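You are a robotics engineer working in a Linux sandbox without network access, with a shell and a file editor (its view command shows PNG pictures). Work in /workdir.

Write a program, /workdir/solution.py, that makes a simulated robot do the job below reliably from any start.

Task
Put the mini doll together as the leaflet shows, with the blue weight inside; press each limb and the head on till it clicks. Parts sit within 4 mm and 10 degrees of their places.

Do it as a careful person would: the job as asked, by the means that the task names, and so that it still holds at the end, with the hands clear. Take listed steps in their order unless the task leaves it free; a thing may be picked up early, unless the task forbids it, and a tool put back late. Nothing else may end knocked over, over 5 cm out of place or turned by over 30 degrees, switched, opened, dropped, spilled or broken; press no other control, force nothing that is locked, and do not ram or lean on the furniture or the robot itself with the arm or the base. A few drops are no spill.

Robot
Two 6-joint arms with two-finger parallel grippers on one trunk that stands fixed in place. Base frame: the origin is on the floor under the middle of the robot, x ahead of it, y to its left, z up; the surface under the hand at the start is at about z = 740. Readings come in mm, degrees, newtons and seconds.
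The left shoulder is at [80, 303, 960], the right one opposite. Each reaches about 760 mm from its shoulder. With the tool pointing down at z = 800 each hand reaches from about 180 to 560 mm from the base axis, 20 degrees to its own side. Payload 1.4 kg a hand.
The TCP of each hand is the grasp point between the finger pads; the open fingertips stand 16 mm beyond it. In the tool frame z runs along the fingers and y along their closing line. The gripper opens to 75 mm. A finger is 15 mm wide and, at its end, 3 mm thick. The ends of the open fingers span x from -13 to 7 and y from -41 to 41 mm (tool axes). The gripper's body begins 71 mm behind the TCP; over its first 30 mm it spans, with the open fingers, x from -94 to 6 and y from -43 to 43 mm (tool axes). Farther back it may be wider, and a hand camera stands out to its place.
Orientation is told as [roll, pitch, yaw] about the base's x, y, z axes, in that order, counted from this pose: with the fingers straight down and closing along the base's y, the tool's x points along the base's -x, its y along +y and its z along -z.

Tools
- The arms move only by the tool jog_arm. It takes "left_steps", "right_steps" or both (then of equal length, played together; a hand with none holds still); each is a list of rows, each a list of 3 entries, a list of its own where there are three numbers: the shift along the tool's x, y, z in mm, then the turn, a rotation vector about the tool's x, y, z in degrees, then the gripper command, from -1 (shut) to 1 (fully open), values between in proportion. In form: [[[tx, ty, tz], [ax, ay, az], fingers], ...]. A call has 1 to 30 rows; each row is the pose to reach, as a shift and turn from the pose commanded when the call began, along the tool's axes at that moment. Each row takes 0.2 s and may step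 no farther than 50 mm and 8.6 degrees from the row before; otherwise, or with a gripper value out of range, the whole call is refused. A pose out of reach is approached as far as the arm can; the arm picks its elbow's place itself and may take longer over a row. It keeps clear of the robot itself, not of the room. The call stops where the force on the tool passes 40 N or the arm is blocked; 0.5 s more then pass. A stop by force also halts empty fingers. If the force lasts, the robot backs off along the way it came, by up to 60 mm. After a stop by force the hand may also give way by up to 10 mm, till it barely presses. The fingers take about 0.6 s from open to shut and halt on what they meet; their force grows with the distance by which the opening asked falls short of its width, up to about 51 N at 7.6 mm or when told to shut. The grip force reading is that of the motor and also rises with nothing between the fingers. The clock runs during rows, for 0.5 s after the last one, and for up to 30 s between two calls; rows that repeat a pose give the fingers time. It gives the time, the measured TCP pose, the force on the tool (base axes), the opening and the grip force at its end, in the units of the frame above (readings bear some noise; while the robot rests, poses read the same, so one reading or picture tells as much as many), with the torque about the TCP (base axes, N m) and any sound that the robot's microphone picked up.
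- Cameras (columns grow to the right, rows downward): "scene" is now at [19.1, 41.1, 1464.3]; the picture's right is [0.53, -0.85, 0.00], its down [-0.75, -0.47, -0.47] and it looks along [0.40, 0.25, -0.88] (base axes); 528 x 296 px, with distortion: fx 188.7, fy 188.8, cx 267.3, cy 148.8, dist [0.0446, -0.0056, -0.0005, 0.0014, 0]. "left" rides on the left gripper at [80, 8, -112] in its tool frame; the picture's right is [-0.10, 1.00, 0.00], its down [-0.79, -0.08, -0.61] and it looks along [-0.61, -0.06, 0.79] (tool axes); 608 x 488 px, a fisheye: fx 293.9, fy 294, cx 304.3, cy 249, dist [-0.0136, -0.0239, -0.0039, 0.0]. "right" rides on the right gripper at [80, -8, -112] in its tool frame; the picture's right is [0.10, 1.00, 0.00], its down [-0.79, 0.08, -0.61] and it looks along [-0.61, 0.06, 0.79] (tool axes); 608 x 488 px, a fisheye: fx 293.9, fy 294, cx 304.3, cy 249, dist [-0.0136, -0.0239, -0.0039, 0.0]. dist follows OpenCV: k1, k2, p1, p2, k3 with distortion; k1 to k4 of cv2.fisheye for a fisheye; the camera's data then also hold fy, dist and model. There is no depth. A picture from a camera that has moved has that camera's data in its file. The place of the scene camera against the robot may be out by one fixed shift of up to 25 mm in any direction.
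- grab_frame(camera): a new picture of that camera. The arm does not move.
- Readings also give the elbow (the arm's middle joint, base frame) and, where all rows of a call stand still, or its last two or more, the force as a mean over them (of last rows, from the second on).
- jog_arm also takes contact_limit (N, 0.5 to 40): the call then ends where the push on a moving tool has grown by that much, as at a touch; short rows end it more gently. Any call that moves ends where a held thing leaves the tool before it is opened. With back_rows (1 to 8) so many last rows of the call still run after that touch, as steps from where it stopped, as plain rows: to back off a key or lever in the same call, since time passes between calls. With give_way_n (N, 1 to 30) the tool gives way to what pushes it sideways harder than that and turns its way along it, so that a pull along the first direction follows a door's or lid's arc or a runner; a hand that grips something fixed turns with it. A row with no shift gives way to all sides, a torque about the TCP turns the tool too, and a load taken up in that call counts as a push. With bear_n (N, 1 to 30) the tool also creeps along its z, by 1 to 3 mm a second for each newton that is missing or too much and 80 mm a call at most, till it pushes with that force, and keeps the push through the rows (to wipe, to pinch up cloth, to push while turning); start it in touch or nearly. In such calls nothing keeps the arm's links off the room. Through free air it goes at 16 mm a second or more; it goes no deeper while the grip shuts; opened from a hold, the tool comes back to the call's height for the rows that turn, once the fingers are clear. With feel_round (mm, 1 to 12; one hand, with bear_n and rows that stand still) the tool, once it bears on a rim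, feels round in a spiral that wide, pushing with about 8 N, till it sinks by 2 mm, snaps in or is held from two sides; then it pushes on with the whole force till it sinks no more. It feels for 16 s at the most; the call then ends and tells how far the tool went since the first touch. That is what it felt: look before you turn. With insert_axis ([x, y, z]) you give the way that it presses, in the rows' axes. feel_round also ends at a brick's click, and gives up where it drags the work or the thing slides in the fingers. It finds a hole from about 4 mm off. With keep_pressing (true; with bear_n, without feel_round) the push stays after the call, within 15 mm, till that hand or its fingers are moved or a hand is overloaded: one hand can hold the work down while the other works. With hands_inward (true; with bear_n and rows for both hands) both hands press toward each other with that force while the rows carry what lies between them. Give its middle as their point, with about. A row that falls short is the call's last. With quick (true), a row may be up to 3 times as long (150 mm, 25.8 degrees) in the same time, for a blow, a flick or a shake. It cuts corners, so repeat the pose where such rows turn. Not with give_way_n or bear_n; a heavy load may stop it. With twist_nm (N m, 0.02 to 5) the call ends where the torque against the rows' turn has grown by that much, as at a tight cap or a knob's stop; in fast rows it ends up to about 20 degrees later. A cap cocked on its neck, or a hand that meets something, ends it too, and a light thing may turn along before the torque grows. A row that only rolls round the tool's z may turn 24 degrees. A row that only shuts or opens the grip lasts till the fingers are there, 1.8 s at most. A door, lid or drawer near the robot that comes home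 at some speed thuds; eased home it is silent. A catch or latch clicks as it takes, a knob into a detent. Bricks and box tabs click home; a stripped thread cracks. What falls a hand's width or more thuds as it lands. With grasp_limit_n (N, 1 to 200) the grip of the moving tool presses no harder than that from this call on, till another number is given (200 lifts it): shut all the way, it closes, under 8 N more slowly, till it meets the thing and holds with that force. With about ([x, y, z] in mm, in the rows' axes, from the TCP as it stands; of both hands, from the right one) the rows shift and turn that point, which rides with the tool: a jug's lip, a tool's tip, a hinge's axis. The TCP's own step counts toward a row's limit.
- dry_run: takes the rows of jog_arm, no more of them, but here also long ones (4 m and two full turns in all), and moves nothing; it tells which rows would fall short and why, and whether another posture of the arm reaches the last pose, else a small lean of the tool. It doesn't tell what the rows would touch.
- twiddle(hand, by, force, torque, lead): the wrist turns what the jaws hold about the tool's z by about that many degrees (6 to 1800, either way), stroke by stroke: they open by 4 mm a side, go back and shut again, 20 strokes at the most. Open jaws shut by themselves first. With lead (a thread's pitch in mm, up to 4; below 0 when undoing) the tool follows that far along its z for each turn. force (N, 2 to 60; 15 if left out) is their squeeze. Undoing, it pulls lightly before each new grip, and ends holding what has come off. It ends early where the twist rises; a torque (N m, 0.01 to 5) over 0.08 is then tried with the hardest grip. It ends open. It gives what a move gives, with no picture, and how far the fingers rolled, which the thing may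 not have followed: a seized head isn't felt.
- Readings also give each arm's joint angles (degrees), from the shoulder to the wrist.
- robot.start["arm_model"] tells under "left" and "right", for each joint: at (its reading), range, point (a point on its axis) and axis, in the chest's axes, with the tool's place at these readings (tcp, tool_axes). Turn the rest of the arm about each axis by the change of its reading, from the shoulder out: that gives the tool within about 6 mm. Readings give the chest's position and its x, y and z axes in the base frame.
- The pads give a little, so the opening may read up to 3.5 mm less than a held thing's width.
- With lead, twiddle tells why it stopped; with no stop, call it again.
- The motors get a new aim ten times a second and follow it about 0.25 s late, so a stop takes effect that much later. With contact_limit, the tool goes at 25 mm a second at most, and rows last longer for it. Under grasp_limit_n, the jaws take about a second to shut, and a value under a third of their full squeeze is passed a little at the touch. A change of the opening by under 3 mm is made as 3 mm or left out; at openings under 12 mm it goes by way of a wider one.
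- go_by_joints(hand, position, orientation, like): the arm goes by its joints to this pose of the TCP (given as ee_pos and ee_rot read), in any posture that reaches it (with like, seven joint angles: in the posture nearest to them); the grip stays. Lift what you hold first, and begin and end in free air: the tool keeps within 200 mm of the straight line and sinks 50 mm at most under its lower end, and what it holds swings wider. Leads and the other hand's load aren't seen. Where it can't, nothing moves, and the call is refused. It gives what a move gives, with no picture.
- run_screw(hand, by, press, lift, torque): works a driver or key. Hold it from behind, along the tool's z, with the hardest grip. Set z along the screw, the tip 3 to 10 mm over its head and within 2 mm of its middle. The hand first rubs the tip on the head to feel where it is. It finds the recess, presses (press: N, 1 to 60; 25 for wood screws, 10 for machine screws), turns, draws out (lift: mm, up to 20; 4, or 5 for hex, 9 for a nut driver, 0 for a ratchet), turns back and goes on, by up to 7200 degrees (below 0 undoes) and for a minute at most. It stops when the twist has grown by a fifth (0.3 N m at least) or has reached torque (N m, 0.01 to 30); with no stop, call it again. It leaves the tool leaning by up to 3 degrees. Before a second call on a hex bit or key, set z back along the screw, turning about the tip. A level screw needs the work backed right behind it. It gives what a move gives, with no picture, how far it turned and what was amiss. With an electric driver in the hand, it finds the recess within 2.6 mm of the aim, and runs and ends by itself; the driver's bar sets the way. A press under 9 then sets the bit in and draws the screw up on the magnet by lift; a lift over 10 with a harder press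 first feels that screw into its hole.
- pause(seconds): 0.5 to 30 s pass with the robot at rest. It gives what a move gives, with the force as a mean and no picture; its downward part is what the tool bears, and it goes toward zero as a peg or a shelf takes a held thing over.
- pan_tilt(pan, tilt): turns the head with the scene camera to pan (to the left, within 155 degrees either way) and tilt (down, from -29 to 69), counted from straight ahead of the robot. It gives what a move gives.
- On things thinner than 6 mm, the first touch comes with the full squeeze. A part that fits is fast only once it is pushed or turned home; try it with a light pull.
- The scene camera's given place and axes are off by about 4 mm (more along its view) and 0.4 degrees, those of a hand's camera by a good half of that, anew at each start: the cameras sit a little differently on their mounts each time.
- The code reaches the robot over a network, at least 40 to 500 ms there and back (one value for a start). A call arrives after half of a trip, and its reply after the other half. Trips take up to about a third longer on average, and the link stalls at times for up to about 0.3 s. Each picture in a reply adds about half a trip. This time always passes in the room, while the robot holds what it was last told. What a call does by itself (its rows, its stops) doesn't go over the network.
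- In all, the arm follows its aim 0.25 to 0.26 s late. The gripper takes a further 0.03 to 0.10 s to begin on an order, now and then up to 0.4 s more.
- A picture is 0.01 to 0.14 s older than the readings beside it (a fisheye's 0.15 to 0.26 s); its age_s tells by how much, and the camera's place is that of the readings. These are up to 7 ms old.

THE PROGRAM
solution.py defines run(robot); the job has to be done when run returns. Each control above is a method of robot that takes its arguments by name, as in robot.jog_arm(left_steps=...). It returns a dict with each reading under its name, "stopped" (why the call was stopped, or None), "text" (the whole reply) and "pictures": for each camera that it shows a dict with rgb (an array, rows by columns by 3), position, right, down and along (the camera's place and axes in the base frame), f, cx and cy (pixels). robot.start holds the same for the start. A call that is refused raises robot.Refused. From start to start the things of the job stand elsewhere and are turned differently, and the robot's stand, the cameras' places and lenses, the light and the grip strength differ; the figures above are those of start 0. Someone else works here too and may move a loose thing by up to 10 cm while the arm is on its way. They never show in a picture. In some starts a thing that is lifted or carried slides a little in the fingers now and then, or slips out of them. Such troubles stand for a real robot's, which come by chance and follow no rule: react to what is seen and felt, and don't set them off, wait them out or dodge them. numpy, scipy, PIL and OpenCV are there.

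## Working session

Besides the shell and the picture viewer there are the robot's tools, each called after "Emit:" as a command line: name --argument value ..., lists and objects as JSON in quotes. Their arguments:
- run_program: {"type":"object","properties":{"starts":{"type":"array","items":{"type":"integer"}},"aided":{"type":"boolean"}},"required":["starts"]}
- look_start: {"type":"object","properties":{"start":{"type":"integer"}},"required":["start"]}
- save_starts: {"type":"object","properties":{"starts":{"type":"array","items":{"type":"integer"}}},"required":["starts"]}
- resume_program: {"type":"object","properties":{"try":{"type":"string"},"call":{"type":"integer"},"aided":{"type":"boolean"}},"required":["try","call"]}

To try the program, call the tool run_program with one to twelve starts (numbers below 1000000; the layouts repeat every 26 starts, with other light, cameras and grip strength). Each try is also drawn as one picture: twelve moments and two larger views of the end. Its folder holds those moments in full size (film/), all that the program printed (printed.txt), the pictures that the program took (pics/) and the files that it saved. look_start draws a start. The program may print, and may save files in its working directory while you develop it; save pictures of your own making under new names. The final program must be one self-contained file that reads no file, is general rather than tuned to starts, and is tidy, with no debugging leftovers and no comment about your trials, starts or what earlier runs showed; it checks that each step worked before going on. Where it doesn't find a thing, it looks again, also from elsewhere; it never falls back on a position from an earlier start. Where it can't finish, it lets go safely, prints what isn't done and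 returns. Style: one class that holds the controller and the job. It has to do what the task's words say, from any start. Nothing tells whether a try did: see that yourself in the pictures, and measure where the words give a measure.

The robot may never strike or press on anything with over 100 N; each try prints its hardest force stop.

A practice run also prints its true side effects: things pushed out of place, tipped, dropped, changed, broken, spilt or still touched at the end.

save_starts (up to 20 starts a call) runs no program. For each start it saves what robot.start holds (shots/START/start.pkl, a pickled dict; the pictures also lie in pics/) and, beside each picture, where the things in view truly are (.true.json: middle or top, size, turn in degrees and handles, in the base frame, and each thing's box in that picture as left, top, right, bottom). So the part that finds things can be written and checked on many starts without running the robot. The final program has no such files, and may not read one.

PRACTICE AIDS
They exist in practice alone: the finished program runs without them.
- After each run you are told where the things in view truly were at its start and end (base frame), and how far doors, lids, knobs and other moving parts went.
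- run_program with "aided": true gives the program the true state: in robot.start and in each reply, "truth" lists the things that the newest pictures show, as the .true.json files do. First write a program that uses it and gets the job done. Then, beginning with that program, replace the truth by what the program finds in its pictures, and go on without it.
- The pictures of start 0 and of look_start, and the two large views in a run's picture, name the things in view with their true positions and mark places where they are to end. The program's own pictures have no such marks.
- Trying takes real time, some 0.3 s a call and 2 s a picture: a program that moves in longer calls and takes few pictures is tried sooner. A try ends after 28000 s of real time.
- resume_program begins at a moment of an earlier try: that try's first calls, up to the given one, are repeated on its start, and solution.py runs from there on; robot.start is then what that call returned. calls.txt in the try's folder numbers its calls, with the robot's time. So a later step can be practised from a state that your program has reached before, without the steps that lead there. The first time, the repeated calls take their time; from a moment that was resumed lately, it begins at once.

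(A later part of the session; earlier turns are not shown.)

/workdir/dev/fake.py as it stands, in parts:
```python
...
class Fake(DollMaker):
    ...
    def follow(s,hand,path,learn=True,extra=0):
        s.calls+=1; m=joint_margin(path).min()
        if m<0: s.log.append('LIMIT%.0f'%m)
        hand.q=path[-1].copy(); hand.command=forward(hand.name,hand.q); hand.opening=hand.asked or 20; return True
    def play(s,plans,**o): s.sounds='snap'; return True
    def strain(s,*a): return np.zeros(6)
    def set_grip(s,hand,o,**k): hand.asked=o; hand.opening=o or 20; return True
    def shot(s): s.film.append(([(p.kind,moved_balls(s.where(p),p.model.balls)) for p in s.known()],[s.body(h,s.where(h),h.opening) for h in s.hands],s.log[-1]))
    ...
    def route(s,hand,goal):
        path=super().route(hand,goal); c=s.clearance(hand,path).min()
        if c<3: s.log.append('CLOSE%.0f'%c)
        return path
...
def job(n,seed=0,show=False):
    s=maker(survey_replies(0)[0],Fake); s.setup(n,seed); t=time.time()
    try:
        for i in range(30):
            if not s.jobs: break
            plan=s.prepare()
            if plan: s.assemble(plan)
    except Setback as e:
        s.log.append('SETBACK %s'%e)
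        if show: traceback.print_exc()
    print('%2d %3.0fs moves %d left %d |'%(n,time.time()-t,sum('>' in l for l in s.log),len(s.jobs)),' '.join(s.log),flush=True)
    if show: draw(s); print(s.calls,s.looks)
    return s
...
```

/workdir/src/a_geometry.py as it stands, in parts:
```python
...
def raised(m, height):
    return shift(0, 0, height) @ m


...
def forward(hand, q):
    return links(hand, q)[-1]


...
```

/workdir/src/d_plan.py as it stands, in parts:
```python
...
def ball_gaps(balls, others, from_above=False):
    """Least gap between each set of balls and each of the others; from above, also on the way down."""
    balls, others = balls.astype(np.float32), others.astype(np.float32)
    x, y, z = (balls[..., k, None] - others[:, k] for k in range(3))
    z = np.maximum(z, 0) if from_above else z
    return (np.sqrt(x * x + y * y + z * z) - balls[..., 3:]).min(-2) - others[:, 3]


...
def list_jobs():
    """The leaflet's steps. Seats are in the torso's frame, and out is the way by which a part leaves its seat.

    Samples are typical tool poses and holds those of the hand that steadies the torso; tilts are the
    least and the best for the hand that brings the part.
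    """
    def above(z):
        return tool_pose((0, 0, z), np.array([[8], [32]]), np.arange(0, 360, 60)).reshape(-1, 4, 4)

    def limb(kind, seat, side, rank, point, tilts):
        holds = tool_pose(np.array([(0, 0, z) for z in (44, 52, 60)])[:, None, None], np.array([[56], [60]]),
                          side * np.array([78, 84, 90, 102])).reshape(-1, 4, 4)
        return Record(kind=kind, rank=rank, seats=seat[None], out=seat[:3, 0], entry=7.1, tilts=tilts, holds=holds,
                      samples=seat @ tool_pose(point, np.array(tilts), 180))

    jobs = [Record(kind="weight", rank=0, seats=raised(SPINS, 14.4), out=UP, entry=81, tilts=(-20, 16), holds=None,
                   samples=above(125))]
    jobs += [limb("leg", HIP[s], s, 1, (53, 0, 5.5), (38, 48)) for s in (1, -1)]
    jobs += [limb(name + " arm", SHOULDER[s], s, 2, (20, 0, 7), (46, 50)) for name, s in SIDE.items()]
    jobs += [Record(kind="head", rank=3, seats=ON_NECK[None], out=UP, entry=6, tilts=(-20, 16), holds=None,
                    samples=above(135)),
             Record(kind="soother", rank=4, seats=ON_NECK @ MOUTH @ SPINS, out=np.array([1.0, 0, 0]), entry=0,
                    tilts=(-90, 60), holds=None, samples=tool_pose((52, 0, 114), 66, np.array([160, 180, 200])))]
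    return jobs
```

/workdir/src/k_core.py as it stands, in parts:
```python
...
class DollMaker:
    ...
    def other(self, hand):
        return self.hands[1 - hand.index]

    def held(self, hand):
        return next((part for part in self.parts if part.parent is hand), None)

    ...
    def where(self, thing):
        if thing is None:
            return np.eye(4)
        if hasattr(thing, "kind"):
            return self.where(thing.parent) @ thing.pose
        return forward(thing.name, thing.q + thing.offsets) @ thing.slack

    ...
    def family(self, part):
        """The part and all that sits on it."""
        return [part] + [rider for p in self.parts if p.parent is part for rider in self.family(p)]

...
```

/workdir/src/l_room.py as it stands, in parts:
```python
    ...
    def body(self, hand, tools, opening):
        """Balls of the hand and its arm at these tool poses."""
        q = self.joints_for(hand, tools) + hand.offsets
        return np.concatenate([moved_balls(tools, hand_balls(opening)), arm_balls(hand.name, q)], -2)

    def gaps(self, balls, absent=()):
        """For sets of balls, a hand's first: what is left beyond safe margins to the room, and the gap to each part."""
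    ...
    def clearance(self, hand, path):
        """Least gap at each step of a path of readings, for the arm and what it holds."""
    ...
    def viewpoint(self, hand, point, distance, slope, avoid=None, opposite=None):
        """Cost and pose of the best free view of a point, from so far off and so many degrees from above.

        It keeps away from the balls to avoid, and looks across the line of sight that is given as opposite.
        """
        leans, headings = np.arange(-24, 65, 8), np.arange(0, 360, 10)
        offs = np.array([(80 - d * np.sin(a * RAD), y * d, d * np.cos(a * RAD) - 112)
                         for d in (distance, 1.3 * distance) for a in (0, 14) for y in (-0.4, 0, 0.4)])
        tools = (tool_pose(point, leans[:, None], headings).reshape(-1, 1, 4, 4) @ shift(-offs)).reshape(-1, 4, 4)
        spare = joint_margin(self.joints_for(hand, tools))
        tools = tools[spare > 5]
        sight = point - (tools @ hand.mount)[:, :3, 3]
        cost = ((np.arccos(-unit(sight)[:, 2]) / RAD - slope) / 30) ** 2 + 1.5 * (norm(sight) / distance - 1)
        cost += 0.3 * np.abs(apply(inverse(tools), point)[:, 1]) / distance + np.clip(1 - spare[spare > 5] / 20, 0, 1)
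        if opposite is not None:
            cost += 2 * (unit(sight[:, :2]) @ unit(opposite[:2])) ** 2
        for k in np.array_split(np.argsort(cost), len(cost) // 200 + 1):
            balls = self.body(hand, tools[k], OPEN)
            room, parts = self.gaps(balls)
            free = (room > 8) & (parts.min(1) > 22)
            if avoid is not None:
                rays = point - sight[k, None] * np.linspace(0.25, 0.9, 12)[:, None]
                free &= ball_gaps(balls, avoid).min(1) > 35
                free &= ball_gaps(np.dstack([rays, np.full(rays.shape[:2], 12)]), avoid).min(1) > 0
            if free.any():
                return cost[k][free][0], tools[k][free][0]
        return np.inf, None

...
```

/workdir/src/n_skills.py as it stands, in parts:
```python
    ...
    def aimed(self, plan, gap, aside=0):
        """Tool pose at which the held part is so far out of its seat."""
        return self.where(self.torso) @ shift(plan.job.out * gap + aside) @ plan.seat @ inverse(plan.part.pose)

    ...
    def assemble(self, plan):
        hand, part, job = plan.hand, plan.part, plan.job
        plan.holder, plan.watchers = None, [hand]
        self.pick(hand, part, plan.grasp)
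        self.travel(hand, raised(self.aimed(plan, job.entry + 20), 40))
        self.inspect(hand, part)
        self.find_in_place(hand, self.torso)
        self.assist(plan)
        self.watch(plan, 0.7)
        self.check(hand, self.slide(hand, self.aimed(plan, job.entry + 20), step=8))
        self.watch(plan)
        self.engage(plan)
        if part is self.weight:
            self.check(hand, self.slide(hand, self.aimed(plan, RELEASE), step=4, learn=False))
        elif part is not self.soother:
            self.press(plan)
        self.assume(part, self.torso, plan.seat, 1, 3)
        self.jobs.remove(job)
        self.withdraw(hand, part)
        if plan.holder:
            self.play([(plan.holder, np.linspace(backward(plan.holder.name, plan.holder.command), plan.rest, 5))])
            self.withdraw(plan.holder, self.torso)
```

```bash
cd /workdir; python3 - <<'E'
p='src/d_plan.py'; s=open(p).read()
s=s.replace("(20, 0, 7), (46, 50))","(20, 0, 7), (42, 50))")
open(p,'w').write(s)
p='src/n_skills.py'; s=open(p).read()
s=s.replace("raised(self.aimed(plan, job.entry + 20), 40))","raised(self.aimed(plan, job.entry + 20), 40 - 30 * job.out[2]))")
open(p,'w').write(s)
p='src/l_room.py'; s=open(p).read()
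s=s.replace("for d in (distance, 1.3 * distance) for a","for d in distance * np.array([1, 1.3, 1.8]) for a")
s=s.replace("free &= ball_gaps(balls, avoid).min(1) > 35","free &= ball_gaps(balls, avoid, True).min(1) > 35")
open(p,'w').write(s)
p='dev/fake.py'; s=open(p).read()
s=s.replace("if c<3: s.log.append('CLOSE%.0f'%c)","""if c<3:
            cs=s.clearance(hand,path); k=cs.argmin(); b=s.body(hand,forward(hand.name,path[k]),hand.opening if s.held(hand) else hand.asked); room,parts=s.gaps(b,s.family(s.held(hand)) if s.held(hand) else ()); o=s.other(hand)
            s.log.append('CLOSE%.0f[%s %d/%d room%.0f %s%.0f arms%.0f]'%(c,hand.name[0],k,len(path),room,s.parts[parts.argmin()].kind,parts.min(),ball_gaps(b,s.body(o,s.where(o),o.opening)).min()))""")
s=s.replace("for i in range(30):","for i in range(16):")
open(p,'w').write(s)
E
cd dev; export OMP_NUM_THREADS=1 OPENBLAS_NUM_THREADS=1; time python3 fake.py 0 1 2 3 4 5 6 7 8 9 10 11 | sort -n
```

```text
 0   6s moves 3 left 0 | L:torso(24)>400,68,167 L:weight(16)*15 L:leg(40)*39 R:torso(24) CLOSE-8[l 0/17 room33 torso55 arms2]>467,-150,178 R:leg(40)*40 L:rarm(48) CLOSE-8[r 0/17 room73 torso55 arms2]*44 R:larm(32)>591,33,-108 R:larm(48)*44 R:head(40) CLOSE2[l 0/15 room107 torso38 arms12]*39 L:soother(-24)*66
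 1   6s moves 4 left 0 | L:torso(24)>483,124,174 L:weight(16)*15 R:leg(40)*40 R:leg(32) CLOSE-12[l 0/19 room52 torso44 arms-2]>567,-91,-179 L:leg(40)*39 L:rarm(48) CLOSE-20[r 0/16 room99 torso33 arms-10]*44 R:larm(24)>508,29,-83 R:larm(48)*44 R:head(40) CLOSE2[l 0/13 room85 torso38 arms12]*39 L:soother(40)>530,11,23 L:soother(-24)*66
 2   6s moves 6 left 0 | L:torso(24)>500,177,178 L:weight(40)*40 L:leg(40)*40 L:soother(24) CLOSE-15[r 0/14 room99 torso33 arms-5]>415,69,-85 L:leg(24)>552,94,-155 R:leg(40)*40 R:larm(24) CLOSE-15[l 0/18 room99 torso33 arms-5]>620,-112,-101 R:larm(48)*44 L:torso(24)>488,-34,-169 L:rarm(32)>622,114,129 L:rarm(48)*44 R:head(24)*24 R:soother(-24)*66
 3   4s moves 3 left 5 | L:torso(24)>472,181,-179 L:weight(16)*16 R:leg(8)>350,157,-102 R:leg(40)*40 L:leg(16) CLOSE-16[r 0/20 room89 torso66 arms-6]>278,-130,40 L:leg(40) SETBACK no free way for the right hand
 4   6s moves 4 left 0 | L:torso(24)>425,79,-173 L:weight(40)*40 R:leg(40)*40 L:leg(40) CLOSE-6[r 0/15 room44 torso55 arms4] CLOSE0[l 4/6 room0 leg64 arms391]*39 L:head(24) CLOSE-8[r 0/13 room99 torso33 arms2]>545,157,-114 L:larm(40)>601,-59,-126 R:larm(48)*44 L:rarm(24)>537,309,-137 L:rarm(48)*44 L:head(16) CLOSE2[r 0/16 room107 torso38 arms12]*16 L:soother(-32)*58
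 5   3s moves 1 left 7 | R:torso(24)>404,45,-153 L:weight(16) SETBACK no free way for the left hand
 6   8s moves 4 left 0 | R:torso(24)>395,-87,172 L:weight(24)*24 L:leg(40) CLOSE-6[l 6/8 room-6 leg53 arms269]*39 R:torso(24) CLOSE-12[l 0/16 room17 torso55 arms-2]>421,-218,172 R:leg(24)>360,23,-112 R:leg(40) CLOSE-5[r 6/8 room-5 leg64 arms513]*40 L:rarm(48) CLOSE-11[r 0/15 room34 torso66 arms-1]*44 R:head(24)>377,-52,128 R:larm(48)*44 R:head(16)*16 L:soother(-24)*65
 7   3s moves 2 left 4 | L:torso(24)>515,62,-175 L:weight(64)>594,159,-43 L:weight(24)*24 L:leg(40)*40 R:leg(40) CLOSE-20[l 0/16 room88 torso55 arms-10]*39 SETBACK no way to move the left arm
 8   5s moves 4 left 0 | L:torso(24)>476,159,174 L:weight(16)*16 L:leg(40)*40 L:leg(16) CLOSE-8[r 0/13 room99 torso33 arms2]>510,65,-115 R:leg(40)*40 L:rarm(48) CLOSE-15[r 0/16 room78 torso55 arms-5]*44 L:larm(40)>656,43,-161 R:larm(48)*44 R:head(32) CLOSE2[l 0/15 room107 torso38 arms12]>481,-23,167 L:head(16)*16 R:soother(-24)*65
 9   6s moves 4 left 0 | R:torso(24)>511,-105,-171 R:weight(16)*15 L:leg(40)*40 R:leg(40) CLOSE-15[l 0/15 room88 torso55 arms-5]*39 L:rarm(48) CLOSE-8[r 0/16 room88 torso55 arms2]*44 R:torso(24)>530,-20,178 R:larm(32)>638,-126,-130 R:larm(48)*44 R:head(32) CLOSE2[l 0/13 room107 torso38 arms12]*31 L:soother(32)>586,188,-13 L:soother(-24)*65
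10   4s moves 2 left 0 | L:torso(24)>460,78,167 L:weight(16)*15 R:leg(40)*40 L:leg(40) CLOSE-10[r 0/19 room57 torso72 arms-0]*39 R:larm(48) CLOSE-8[l 0/17 room88 torso55 arms2]*44 L:rarm(32)>635,316,118 L:rarm(48)*44 L:head(56) CLOSE2[r 0/17 room107 torso38 arms12]*56 R:soother(-24)*65
11   4s moves 3 left 0 | L:torso(32)>538,66,-177 L:weight(24)*24 R:leg(40)*39 L:leg(40) CLOSE-8[r 0/14 room88 torso55 arms2]*39 L:rarm(48) CLOSE-15[r 0/13 room94 torso33 arms-5]*44 L:torso(24)>541,120,178 R:larm(48)>555,11,-117 R:larm(48)*44 R:head(48) CLOSE2[l 0/13 room98 torso38 arms12]*47 L:soother(-24)*66
real	0m33.663s
user	1m1.872s
sys	0m0.523s
```

```bash
cd /workdir; python3 - <<'E'
p='dev/fake.py'; s=open(p).read()
s=s.replace("""ball_gaps(b,s.body(o,s.where(o),o.opening)).min()))""","""ball_gaps(b,s.body(o,s.where(o),o.opening)).min())+str((ball_gaps(b,s.body(o,s.where(o),o.opening)).argmin(),ball_gaps(s.body(o,s.where(o),o.opening),b).argmin())))""")
s=s.replace("hand.opening=hand.asked or 20; return","hand.opening=hand.asked or hand.opening; return")
s=s.replace("def set_grip(s,hand,o,**k): hand.asked=o; hand.opening=o or 20; return True","def set_grip(s,hand,o,**k): hand.opening=o or max(hand.asked-26,8); hand.asked=o; return True")
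open(p,'w').write(s)
E
cd dev; python3 fake.py 1
```

```text
 1   6s moves 4 left 0 | L:torso(24)>483,124,174 L:weight(16)*15 R:leg(40)*40 R:leg(32) CLOSE-12[l 0/19 room52 torso44 arms-2](np.int64(18), np.int64(38))>567,-91,-179 L:leg(40)*39 ARMS3 L:rarm(48) CLOSE-20[r 0/16 room99 torso33 arms-10](np.int64(40), np.int64(21))*44 R:larm(24)>508,29,-83 R:larm(48)*44 R:head(40) CLOSE2[l 0/13 room85 torso38 arms12](np.int64(17), np.int64(40))*39 L:soother(40)>530,11,23 L:soother(-24)*66
151 168
```

View /workdir/tmp/a.png

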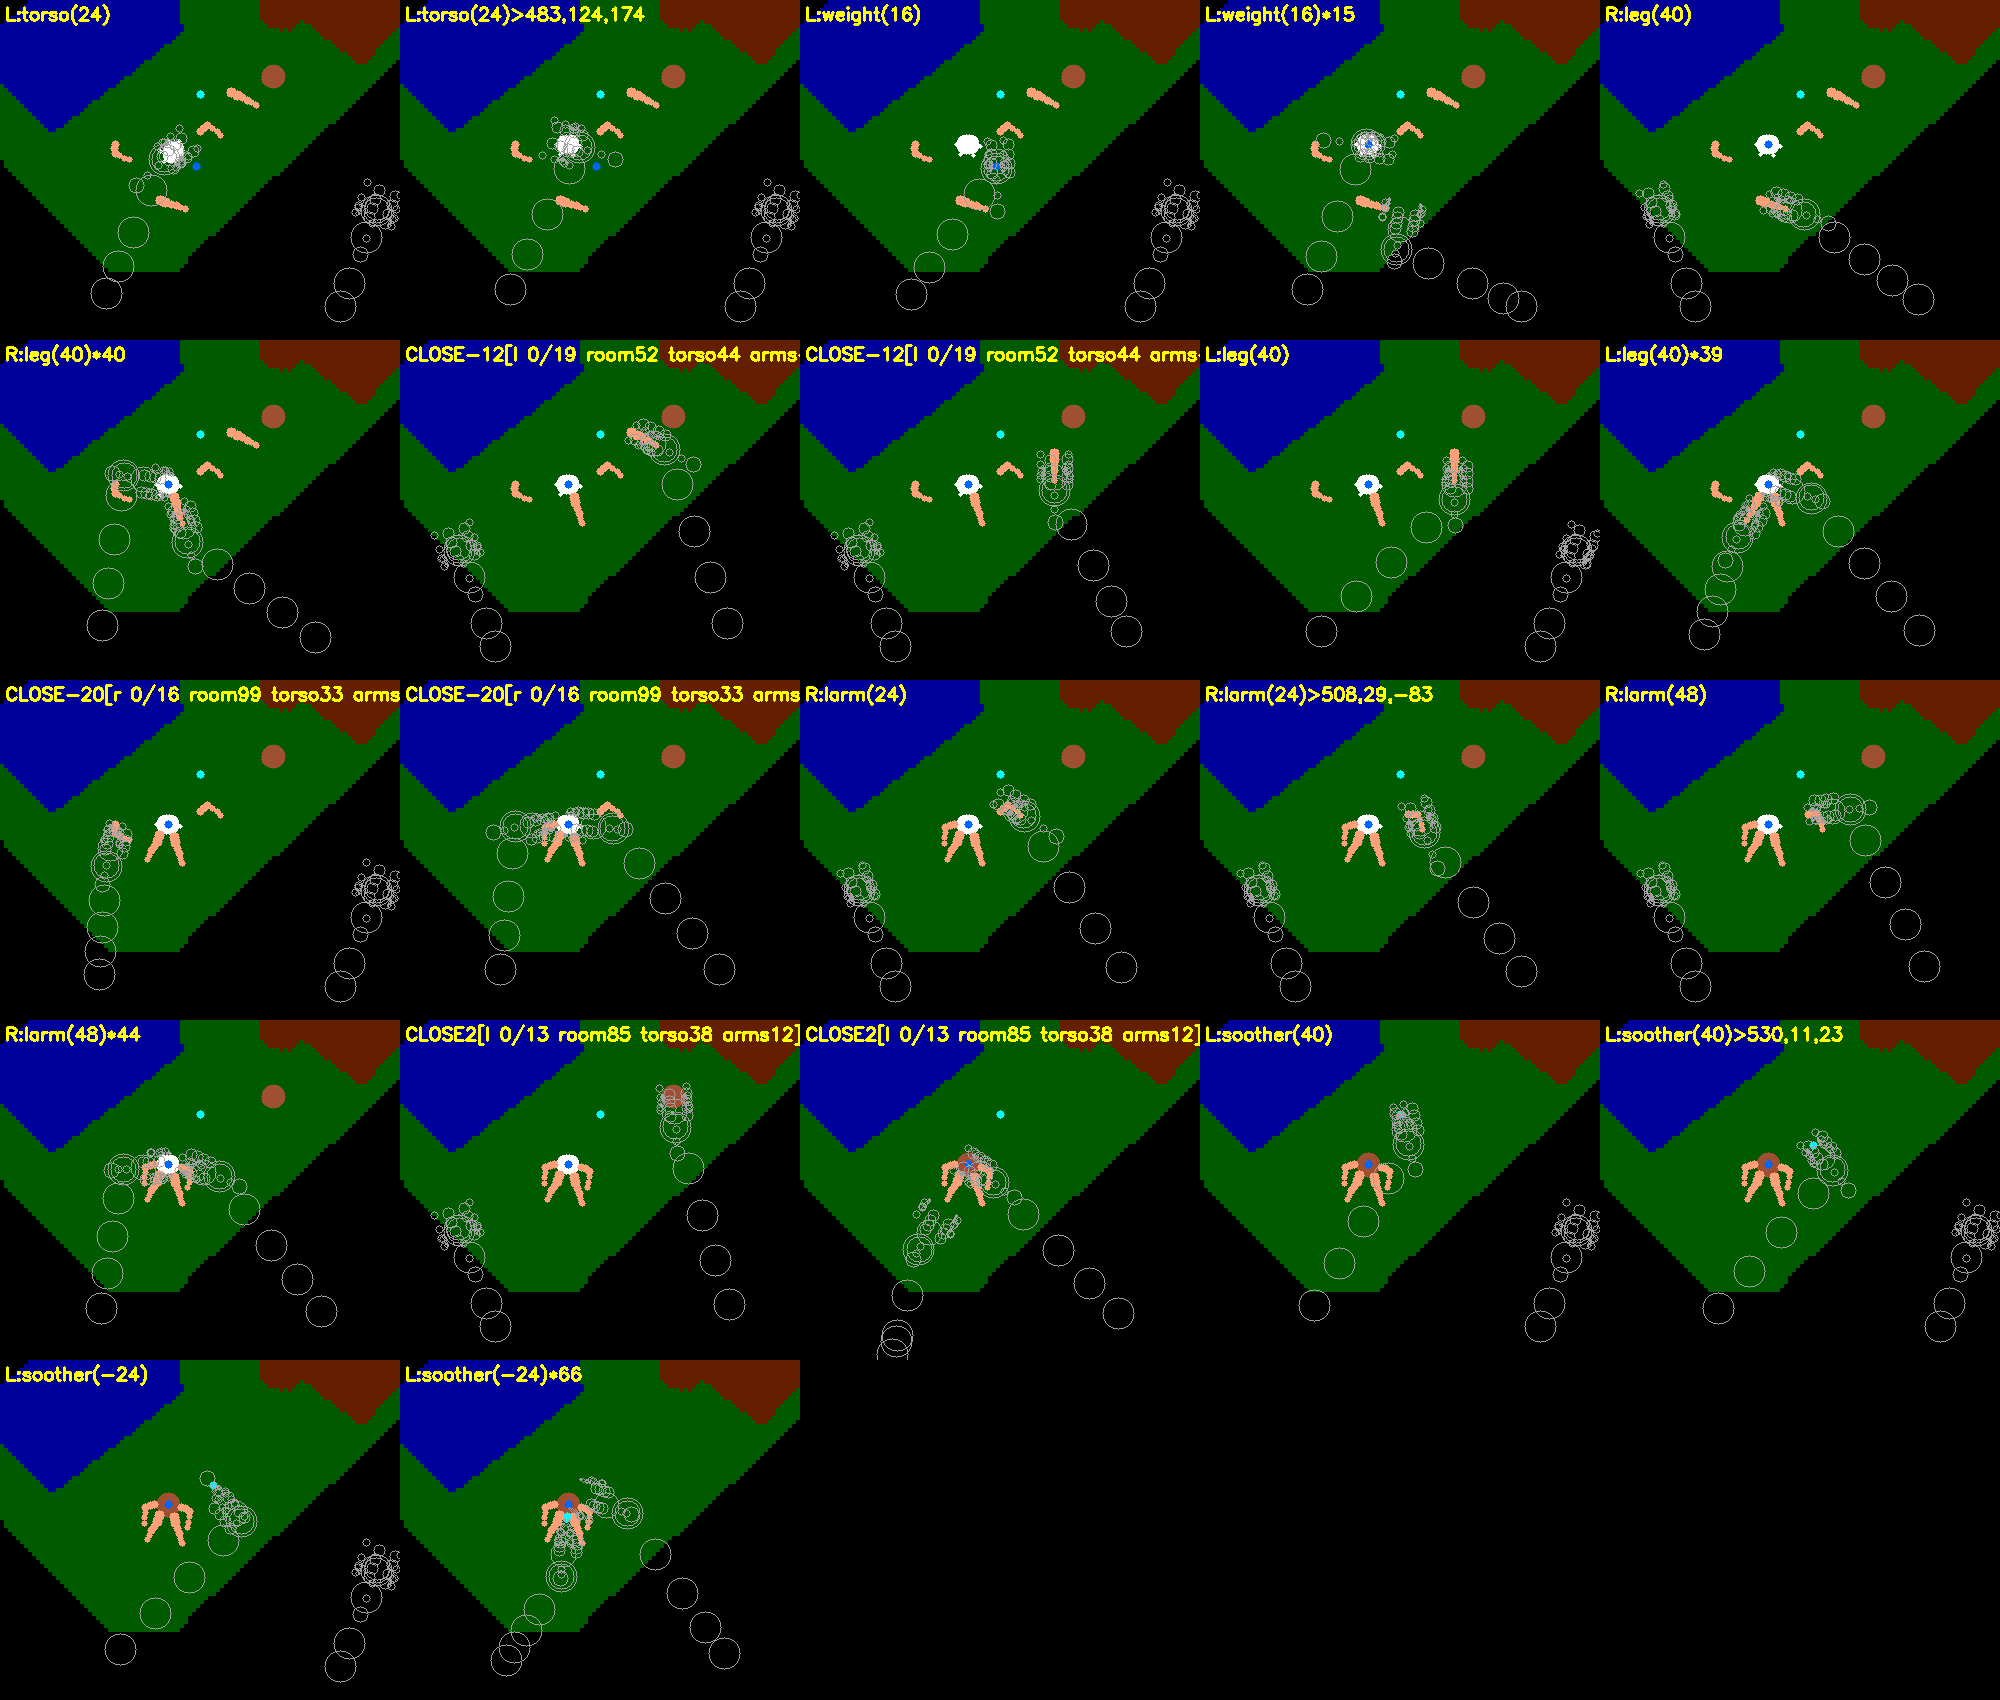

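```bash
cd /workdir; grep -H -i -E "STOPPED|itself|clear|collid" runs/*/printed.txt | cut -c1-330 | head -30; ls runs | head -30 | tr '\n' ' '; ls old
```

```text
runs/004_start3/printed.txt:dict_keys(['stopped', 'text', 'clock', 'left_ee_pos', 'left_ee_rot', 'left_contact_force', 'left_torque', 'left_grip_width', 'left_finger_force', 'left_joint angles', 'left_elbow', 'right_ee_pos', 'right_ee_rot', 'right_contact_force', 'right_torque', 'right_grip_width', 'right_finger_force', 'right_j
runs/004_start3/printed.txt:dict_keys(['stopped', 'text', 'clock', 'left_ee_pos', 'left_ee_rot', 'left_contact_force', 'left_torque', 'left_grip_width', 'left_finger_force', 'left_joint angles', 'left_elbow', 'right_ee_pos', 'right_ee_rot', 'right_contact_force', 'right_torque', 'right_grip_width', 'right_finger_force', 'right_j
runs/006_start16/printed.txt:{'stopped': None, 'text': 'left hand would fall short: row 2 (row 2: joint 2 at its end (1 is at the shoulder); short by 442.0 mm and 0.0 degrees; no clear posture reaches the last pose from here)', 'left hand would fall short': 'row 2 (row 2: joint 2 at its end (1 is at the shoulder); short by 442.0
runs/006_start16/printed.txt:{'stopped': None, 'text': 'right hand would fall short: row 2 (row 2: joint 2 at its end (1 is at the shoulder); short by 442.0 mm and 0.0 degrees; no clear posture reaches the last pose from here)', 'right hand would fall short': 'row 2 (row 2: joint 2 at its end (1 is at the shoulder); short by 442
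runs/006_start2/printed.txt:{'stopped': None, 'text': 'left hand would fall short: row 2 (row 2: joint 2 at its end (1 is at the shoulder); short by 441.0 mm and 0.0 degrees; no clear posture reaches the last pose from here)', 'left hand would fall short': 'row 2 (row 2: joint 2 at its end (1 is at the shoulder); short by 441.0 
runs/006_start2/printed.txt:{'stopped': None, 'text': 'right hand would fall short: row 2 (row 2: joint 2 at its end (1 is at the shoulder); short by 441.0 mm and 0.0 degrees; no clear posture reaches the last pose from here)', 'right hand would fall short': 'row 2 (row 2: joint 2 at its end (1 is at the shoulder); short by 441.
runs/010_start13/printed.txt:#124 STOPPED stopped in row 5 (left hand): the arm was blocked; the commanded pose is now the measured one
runs/010_start13/printed.txt:#124 jog_arm ['stops so far: 1', 'stopped in row 5 (left hand): the arm was blocked; the commanded pose is now the measured one']
runs/012_start13/printed.txt:#21 STOPPED stopped in row 5 (right hand): the arm was blocked (hand on something outside); the commanded pose is now the measured one
runs/012_start13/printed.txt:#21 jog_arm ['stops so far: 1', 'stopped in row 5 (right hand): the arm was blocked (hand on something outside); the commanded pose is now the measured one']
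runs/012_start13/printed.txt:#42 STOPPED stopped in row 5 (right hand): the arm was blocked (hand on something outside); the commanded pose is now the measured one
runs/012_start13/printed.txt:#42 jog_arm ['stops so far: 2', 'stopped in row 5 (right hand): the arm was blocked (hand on something outside); the commanded pose is now the measured one']
runs/012_start13/printed.txt:#62 STOPPED stopped in row 5 (right hand): the arm was blocked (hand on something outside); the commanded pose is now the measured one
runs/012_start13/printed.txt:#62 jog_arm ['stops so far: 3', 'stopped in row 5 (right hand): the arm was blocked (hand on something outside); the commanded pose is now the measured one']
runs/013_start13/printed.txt:#22 STOPPED stopped in row 28 (right hand): the arm was blocked (hand on something outside); the commanded pose is now the measured one
runs/013_start13/printed.txt:#33 STOPPED stopped in row 7 (right hand): the arm was blocked (hand on something outside); the commanded pose is now the measured one
runs/014_start13/printed.txt:#150 STOPPED stopped in row 11 (right hand): the arm was blocked; the commanded pose is now the measured one
runs/014_start39/printed.txt:#142 STOPPED stopped in row 12 (right hand): the arm was blocked; the commanded pose is now the measured one
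runs/017_start13/printed.txt:#80 STOPPED stopped in row 4 (left hand): the arm was blocked (hand on the other arm); the commanded pose is now the measured one
runs/019_start13/printed.txt:#78 STOPPED stopped in row 2 (left hand): the arm was blocked (arm near the other arm); the commanded pose is now the measured one
runs/020_start13/printed.txt:opposite right right hand would fall short: row 20, 21, 22, 23, 24, 25, 26, 27, 28, 29, 30 (row 20: the arm would meet the other arm; short by 10.0 mm and 0.0 degrees; no clear posture reaches the last pose from here)
runs/020_start13/printed.txt:opposite left left hand would fall short: row 20, 21, 22, 23, 24, 25, 26, 27, 28, 29, 30 (row 20: the arm would meet the other arm; short by 5.0 mm and 0.0 degrees; no clear posture reaches the last pose from here)
runs/020_start13/printed.txt:square right right hand would fall short: row 15, 16, 17, 18, 19, 20, 21, 22, 23, 24, 25, 26, 27, 28, 29, 30 (row 15: the arm would meet the other arm; short by 8.0 mm and 0.0 degrees; no clear posture reaches the last pose from here)
runs/020_start13/printed.txt:square left left hand would fall short: row 15, 16, 17, 18, 19, 20, 21, 22, 23, 24, 25, 26, 27, 28, 29, 30 (row 15: the arm would meet the other arm; short by 11.0 mm and 0.0 degrees; no clear posture reaches the last pose from here)
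runs/022_start13/printed.txt:#87 STOPPED stopped in row 2 (left hand): the arm was blocked (arm near the other arm); the commanded pose is now the measured one
002_start1 004_start3 005_start0 006_start16 006_start2 007_start16 008_start0 009_start13 010_start13 011_start13 012_start13 013_start13 014_start13 014_start39 014_start65 015_start13 016_start13 017_start13 018_start13 019_start13 020_start13 021_start13 022_start13 023_start13 024_start13 025_start0 025_start1 025_start10 025_start11 025_start2 e10.py
e11.py
e13.py
e14.py
e7.py
e8.py
```

```bash
cd /workdir; for r in 022 023 024; do echo == $r; grep -v " look " runs/$r*/printed.txt | cut -c1-260 | tail -32; done
```

```text
== 022
#69 read [6.74 1.72 3.24 0.75 1.06 0.12] seen [ 7.68 -0.41  0.86  0.38  0.77  0.12]
#72 read [ 6.29 -0.38 -1.63 -0.05 -0.44  0.06] seen [ 6.5  -0.66 -1.24 -0.17 -0.26 -0.04]
aim [0.46 0.87]
#75 read [ 6.08  0.68 -1.02 -0.1  -0.34 -0.02] seen [ 6.2  -0.3  -0.99 -0.15 -0.18 -0.04]
aim [0.67 1.56]
#78 read [ 4.3  -0.12  0.26 -0.17 -0.26 -0.01] seen [ 4.42 -0.34  0.23 -0.23 -0.12 -0.07]
#79 f 2 [-2.2 -1.6 -0.2] [ 0.5 -1.  15.8] dqL [ 0.12  0.07  0.44  0.06 -0.13 -0.08] dqR [-0.07  0.11 -0.25 -0.05 -0.14 -0.1 ]
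#80 read [ 1.79  0.46  1.24 -0.04  0.17 -0.02] seen [ 1.63 -0.83  0.93 -0.16 -0.3   0.05]
#81 f 4 [-4.4 -2.4  0.7] [-1.5  0.4 18.3] dqL [ 0.12  0.19  0.33  0.22 -0.29 -0.11] dqR [-0.05  0.22 -0.53 -0.09 -0.04 -0.07]
#82 read [-0.72 -0.26  2.23 -0.01  0.08  0.08] seen [ 0.52 -0.75  1.   -0.11 -0.29  0.18]
#83 f 6 [-5.9 -2.6  0.7] [-0.6  0.6 19. ] dqL [ 0.29  0.09  0.65 -0.08 -0.38 -0.04] dqR [-0.07  0.23 -0.62 -0.11  0.04 -0.07]
#84 read [-2.21 -0.57  1.88 -0.15 -0.1   0.26] seen [ 0.16 -0.99  1.12 -0.24 -0.36  0.11]
#85 f 8 [-6.3 -3.6  0.6] [-0.9  0.5 20.6] dqL [ 0.41  0.18  0.71  0.1  -0.43  0.01] dqR [ 0.01  0.28 -0.62 -0.37  0.02 -0.07]
#86 read [-2.3  -0.68  2.9   0.04  0.01  0.31] seen [-0.12 -1.31  1.29 -0.33 -0.38  0.24]
#87 STOPPED stopped in row 2 (left hand): the arm was blocked (arm near the other arm); the commanded pose is now the measured one
#87 f 10 [ 0.1 -0.4 -0.5] [0.7 0.4 3.7] dqL [ 0.23 -0.24  0.4  -0.8  -0.34 -0.12] dqR [ 0.    0.29 -0.53  0.43  0.04 -0.08]
#88 read [ 7.99 -7.72 -8.02 -1.82 -1.97  0.13] seen [ 7.55 -7.49 -7.85 -1.75 -2.04  0.19]
#89 read [ 7.55 -7.49 -7.85 -1.75 -2.04  0.19] seen [ 3.55 -0.22 -0.36 -0.9   0.2  -0.47]
#91 read [ 1.51 -0.38  1.29 -0.87  0.7  -0.44] seen [ 1.61 -0.77  0.33 -1.12  0.51 -0.67]
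#93 read [ 1.61 -0.77  0.33 -1.12  0.51 -0.67] seen [ 1.58 -0.81  0.43  0.66  1.01 -0.19]
#96 read [ 1.58 -0.81  0.43  0.66  1.01 -0.19] seen [ 0.91 -1.79  1.07  3.07  2.49  3.17]
== 023
== 024
[ 26.7   59.23  70.22  30.65  36.33 -66.44]
#120 settle left False 14 [ 4.54 -1.8   3.94  0.84 -0.7  -0.34] bias [-0.06 -0.4  -0.02 -0.6  -0.11  0.02] band [0.22 0.48 0.48 0.38 0.53 0.42]
#122 holder 62.4 [ 481.44  -30.9   740.94    1.53   -2.24 -121.83]
#132 settle right True 5 [-0.83 -0.23  0.11  0.45  0.07  0.43] bias [ 0.05 -0.08 -0.19  0.04  0.11  0.07] band [0.25 0.41 0.45 0.44 0.45 0.33]
#135 read [ 2.07 -0.62 -0.22  1.39  1.39  2.92] seen [ 2.1  -0.12 -0.65  0.5   0.37  3.21]
#136 f 4 [-3.5 -1.5 -0.5] [2.6 0.7 2.2] dqL [ 0.31  0.11 -0.18  0.6  -0.14  0.41] dqR [ 0.1   0.02 -0.09 -0.34 -0.1  -0.06]
#138 read [-3.78 -0.42  0.86  1.16  1.36  3.56] seen [-2.49  0.62 -0.04  0.59  0.76  3.51]
#139 f 7 [-5.1 -3.5 -0.9] [2.9 1.7 4.2] dqL [ 0.39  0.11  0.1   0.4  -0.39  0.76] dqR [ 0.05 -0.05 -0.21 -0.33 -0.19 -0.  ]
#141 read [-5.67  1.48  1.58  0.69  1.39  3.45] seen [-4.51  1.01 -0.1   0.56  1.03  3.23]
#142 jog_arm ['heard: snap']
#142 f 9 [-5.7 -3.1 -1.7] [6.9 1.2 6.9] dqL [ 0.38  0.1   0.25  0.22 -0.5   1.22] dqR [ 0.13 -0.06 -0.33 -0.29 -0.01  0.3 ]
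#144 read [-6.08  1.3   0.64  0.65  1.45  2.77] seen [-5.03  0.97 -0.01  0.38  1.09  2.69]
#145 f 11 [-6.2 -3.  -0.9] [3.  2.3 5. ] dqL [ 0.38  0.04  0.33  0.2  -0.4   1.39] dqR [ 0.05  0.03 -0.41 -0.4   0.12  0.56]
#147 read [-5.56  2.32  0.08  0.41  1.19  2.21] seen [-4.41  0.85 -0.24  0.25  0.51  2.35]
#148 f 13 [-6.1 -4.4 -1.3] [6.6 1.  5.4] dqL [ 0.34  0.14  0.08  0.43 -0.42  1.36] dqR [ 0.16 -0.05 -0.43 -0.3   0.17  0.75]
#150 read [-4.06 -0.12 -0.14  0.18  0.55  2.3 ] seen [-3.43  0.87 -0.22  0.27  0.37  2.1 ]
#151 f 15 [-6.5 -2.9 -1.6] [4.5 1.8 6.2] dqL [ 0.27  0.05  0.46 -0.01 -0.5   1.77] dqR [ 0.14 -0.04 -0.5  -0.22  0.17  0.97]
#153 read [-3.69  1.6   0.18  0.19  0.58  1.67] seen [-3.15  0.6  -0.06  0.02  0.32  1.81]
#154 f 17 [-6.1 -3.  -1.3] [3.  1.8 4.3] dqL [ 0.24  0.18  0.12  0.42 -0.57  1.62] dqR [ 0.13  0.   -0.5  -0.35  0.12  1.1 ]
#156 read [-3.24  0.47 -0.11 -0.03  0.49  1.83] seen [-2.56  0.46 -0.    0.01  0.23  1.82]
#157 f 19 [-6.4 -3.1 -1.6] [1.5 2.3 5.7] dqL [ 0.2   0.21  0.17  0.3  -0.57  1.8 ] dqR [ 0.15  0.   -0.58 -0.25  0.09  1.22]
#159 read [-2.68  0.38  0.46 -0.03  0.3   1.64] seen [-1.96  0.3  -0.    0.01  0.12  1.66]
#160 f 21 [-5.1 -2.3 -1.1] [4.1 2.  4.5] dqL [ 0.16  0.12  0.43 -0.11 -0.72  2.02] dqR [ 0.19  0.02 -0.55 -0.41  0.22  1.26]
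#162 read [-2.33  0.22  0.06 -0.08  0.37  1.48] seen [-1.45  0.29  0.09 -0.11  0.12  1.54]
#163 f 24 [-5.6 -2.5 -0.6] [2.2 2.4 4.7] dqL [ 0.14  0.1   0.54 -0.29 -0.7   2.14] dqR [ 0.28  0.1  -0.63 -0.42  0.37  1.37]
#165 read [-1.51  0.12  0.11 -0.11  0.13  1.34] seen [-1.12  0.08  0.07 -0.08 -0.    1.36]
#166 f 27 [-4.9 -2.8 -1.9] [5.3 2.5 5.2] dqL [ 0.09  0.17  0.49 -0.36 -0.91  2.24] dqR [ 0.16  0.03 -0.6  -0.37  0.25  1.36]
#168 read [-1.06  0.43  0.08 -0.21  0.21  1.31] seen [-0.43  0.02  0.49 -0.26  0.12  1.23]
#171 read [ 5.96 -2.55 -3.27 -0.93 -0.96  1.12] seen [ 4.09 -0.72  0.75  0.42 -0.81  1.35]
#174 read [ 5.25 -1.44  1.26  0.12 -1.44  2.09] seen [ 5.86 -0.24 -0.15  0.48 -1.58 -0.24]
#177 read [ 5.86 -0.24 -0.15  0.48 -1.58 -0.24] seen [ 2.22 -0.23  0.15  0.61 -1.41 -0.57]
#180 read [ 2.22 -0.23  0.15  0.61 -1.41 -0.57] seen [ 2.46 -0.49  0.44  0.89 -1.09 -0.39]
```

```bash
cd /workdir; cat old/e11.py old/e10.py | cut -c1-260; grep -v " look " runs/020*/printed.txt | cut -c1-250 | tail; ls runs/022*/dbg | tail -30 | tr '\n' ' '
```

```text
def run(robot):
    import re
    s = Trial(robot); L, R = s.hands
    rng = np.random.default_rng(1); data = []
    B0 = tool_pose((450, -200, 950), 55, 60)
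    s.anchor(R, backward('right', B0))
    for A in (tool_pose((450, 0, 930), 65, -70), tool_pose((450, 0, 930), 45, -50)):
        s.anchor(L, backward('left', A))
        for k in range(150):
            while True:
                h = rng.uniform(35, 100); t = rng.uniform(40, 90); d = unit(np.array([np.cos(h * RAD), np.sin(h * RAD), 0]) + rng.normal(0, .25, 3))
                c = A[:3, 3] + rng.normal(0, 1, 3) * [35, 10, 45] + [0, 0, 30]
                P = np.array([tool_pose(c + d * x, t, h) for x in np.r_[-200, np.linspace(-70, 210, 29)]])
                if joint_margin(backward('right', P)).min() > 3: break
            rows = [[t[:3].tolist(), t[3:].tolist(), 1] for t in map(twist_of, inverse(R.command) @ P)]
            data.append((A, P, robot.dry_run(right_steps=rows)['text']))
    pickle.dump(data, open('guard.pkl', 'wb'))


def run(robot):
    s = Trial(robot); L, R = s.hands
    def balls(P, op): b = hand_balls(op); return np.c_[apply(P, b[:, :3]), b[:, 3]]
    def gap(a, b):
        d = norm(a[:, None, :3] - b[None, :, :3]) - a[:, None, 3] - b[None, :, 3]; i, j = np.unravel_index(d.argmin(), d.shape); return d.min(), i, j
    def jm(h, q):
        n = int(np.abs(q - h.q).max() / 6) + 1; s.follow(h, np.linspace(h.q, q, n + 1)[1:])
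    for name, A, B in (('opposite', tool_pose((450, 30, 900), 45, -90), tool_pose((450, -120, 900), 45, 90)),
                       ('level', tool_pose((450, 30, 950), 85, -90), tool_pose((450, -120, 950), 85, 90)),
                       ('square', tool_pose((490, 20, 900), 30, -55), tool_pose((490, 20, 867), 0, 35) @ shift(0, 0, 0))):
        if name == 'square': B = shift(490, 20, 865) @ turn(2, 35) @ shift(-150, 0, 0) @ tool_pose((0, 0, 0), 48, 0)
        s.anchor(R, backward('right', tool_pose((350, -300, 950), 20, 20)))
        s.anchor(L, backward('left', A)); s.anchor(R, backward('right', B))
        d = unit((A[:3, 3] - B[:3, 3]) * [1, 1, 0])
        for h, P, sg in ((R, B, 1), (L, A, -1)):
            rows = [twist_of(inverse(P) @ shift(d * sg * k * 10) @ P) for k in range(1, 31)]
            r = robot.dry_run(**{h.name + '_steps': [[t[:3].tolist(), t[3:].tolist(), 1] for t in rows]})
            print(name, h.name, r['text'][:900])
            print([int(gap(balls(shift(d * k * 10) @ B, 75), balls(A, 75))[0]) for k in range(1, 31)])
        for k in range(6, 26, 1):
            ok = s.play([(R, np.array([backward('right', shift(d * k * 10) @ B)] * 3))])
            print(k, ok, 'R', (forward('right', R.q)[:3, 3] - B[:3, 3]) @ d, R.force, 'L', (forward('left', L.q)[:3, 3] - A[:3, 3]) @ d, L.force, gap(balls(forward('right', R.q), 75), balls(forward('left', L.q), 75)))
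            if not ok: break
        s.play([(R, np.array([backward('right', B)] * 3))])
16 True R 120.85212218717491 [-12.   -9.5   2. ] L 59.44477855718669 [ 6.4  7.9 -2.5] (np.float64(1.5169992036272646), np.int64(18), np.int64(41))
17 True R 120.93403739160382 [-12.9  -8.9   3.3] L 59.526693761615476 [ 6.3  9.1 -2.7] (np.float64(1.516999203627158), np.int64(18), np.int64(41))
18 True R 120.93403739160382 [-12.3  -9.5   3. ] L 59.526693761615476 [ 6.4  8.2 -2.3] (np.float64(1.516999203627158), np.int64(18), np.int64(41))
19 True R 121.01595259603268 [-12.7  -9.    2.4] L 59.60860896604451 [ 6.4  7.8 -3.2] (np.float64(1.5169992036270727), np.int64(18), np.int64(41))
20 True R 121.01595259603255 [-12.3  -9.9   2.7] L 59.60860896604451 [ 6.6  8.5 -2.5] (np.float64(1.4500926061086794), np.int64(18), np.int64(41))
21 True R 121.09786780046151 [-13.1  -8.6   2.1] L 59.74788181410851 [ 6.2  9.5 -2.3] (np.float64(1.4184847253794857), np.int64(18), np.int64(41))
22 True R 121.09786780046151 [-13.   -8.4   2.3] L 59.74788181410845 [ 6.   9.3 -2.3] (np.float64(1.4564180745831905), np.int64(18), np.int64(41))
23 True R 121.09786780046151 [-11.7  -9.    2.7] L 59.82979701853738 [ 6.7  9.3 -2.1] (np.float64(1.5434404141591678), np.int64(18), np.int64(41))
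24 True R 121.17978300489033 [-12.3  -8.5   2.9] L 59.82979701853738 [ 6.7  8.  -2. ] (np.float64(1.456418074583432), np.int64(18), np.int64(41))
25 True R 121.17978300489033 [-12.3  -8.9   3. ] L 59.82979701853738 [ 6.2  8.1 -2.1] (np.float64(1.456418074583432), np.int64(18), np.int64(41))
0080.pic 0080.pkl 0080_left.jpg 0082.pic 0082.pkl 0082_left.jpg 0084.pic 0084.pkl 0084_left.jpg 0086.pic 0086.pkl 0086_left.jpg 0088.pic 0088.pkl 0088_left.jpg 0089.pic 0089.pkl 0089_left.jpg 0091.pic 0091.pkl 0091_left.jpg 0093.pic 0093.pkl 0093_left.jpg 0096.pic 0096.pkl 0096_left.jpg end.pkl follow.txt in.pkl 
```

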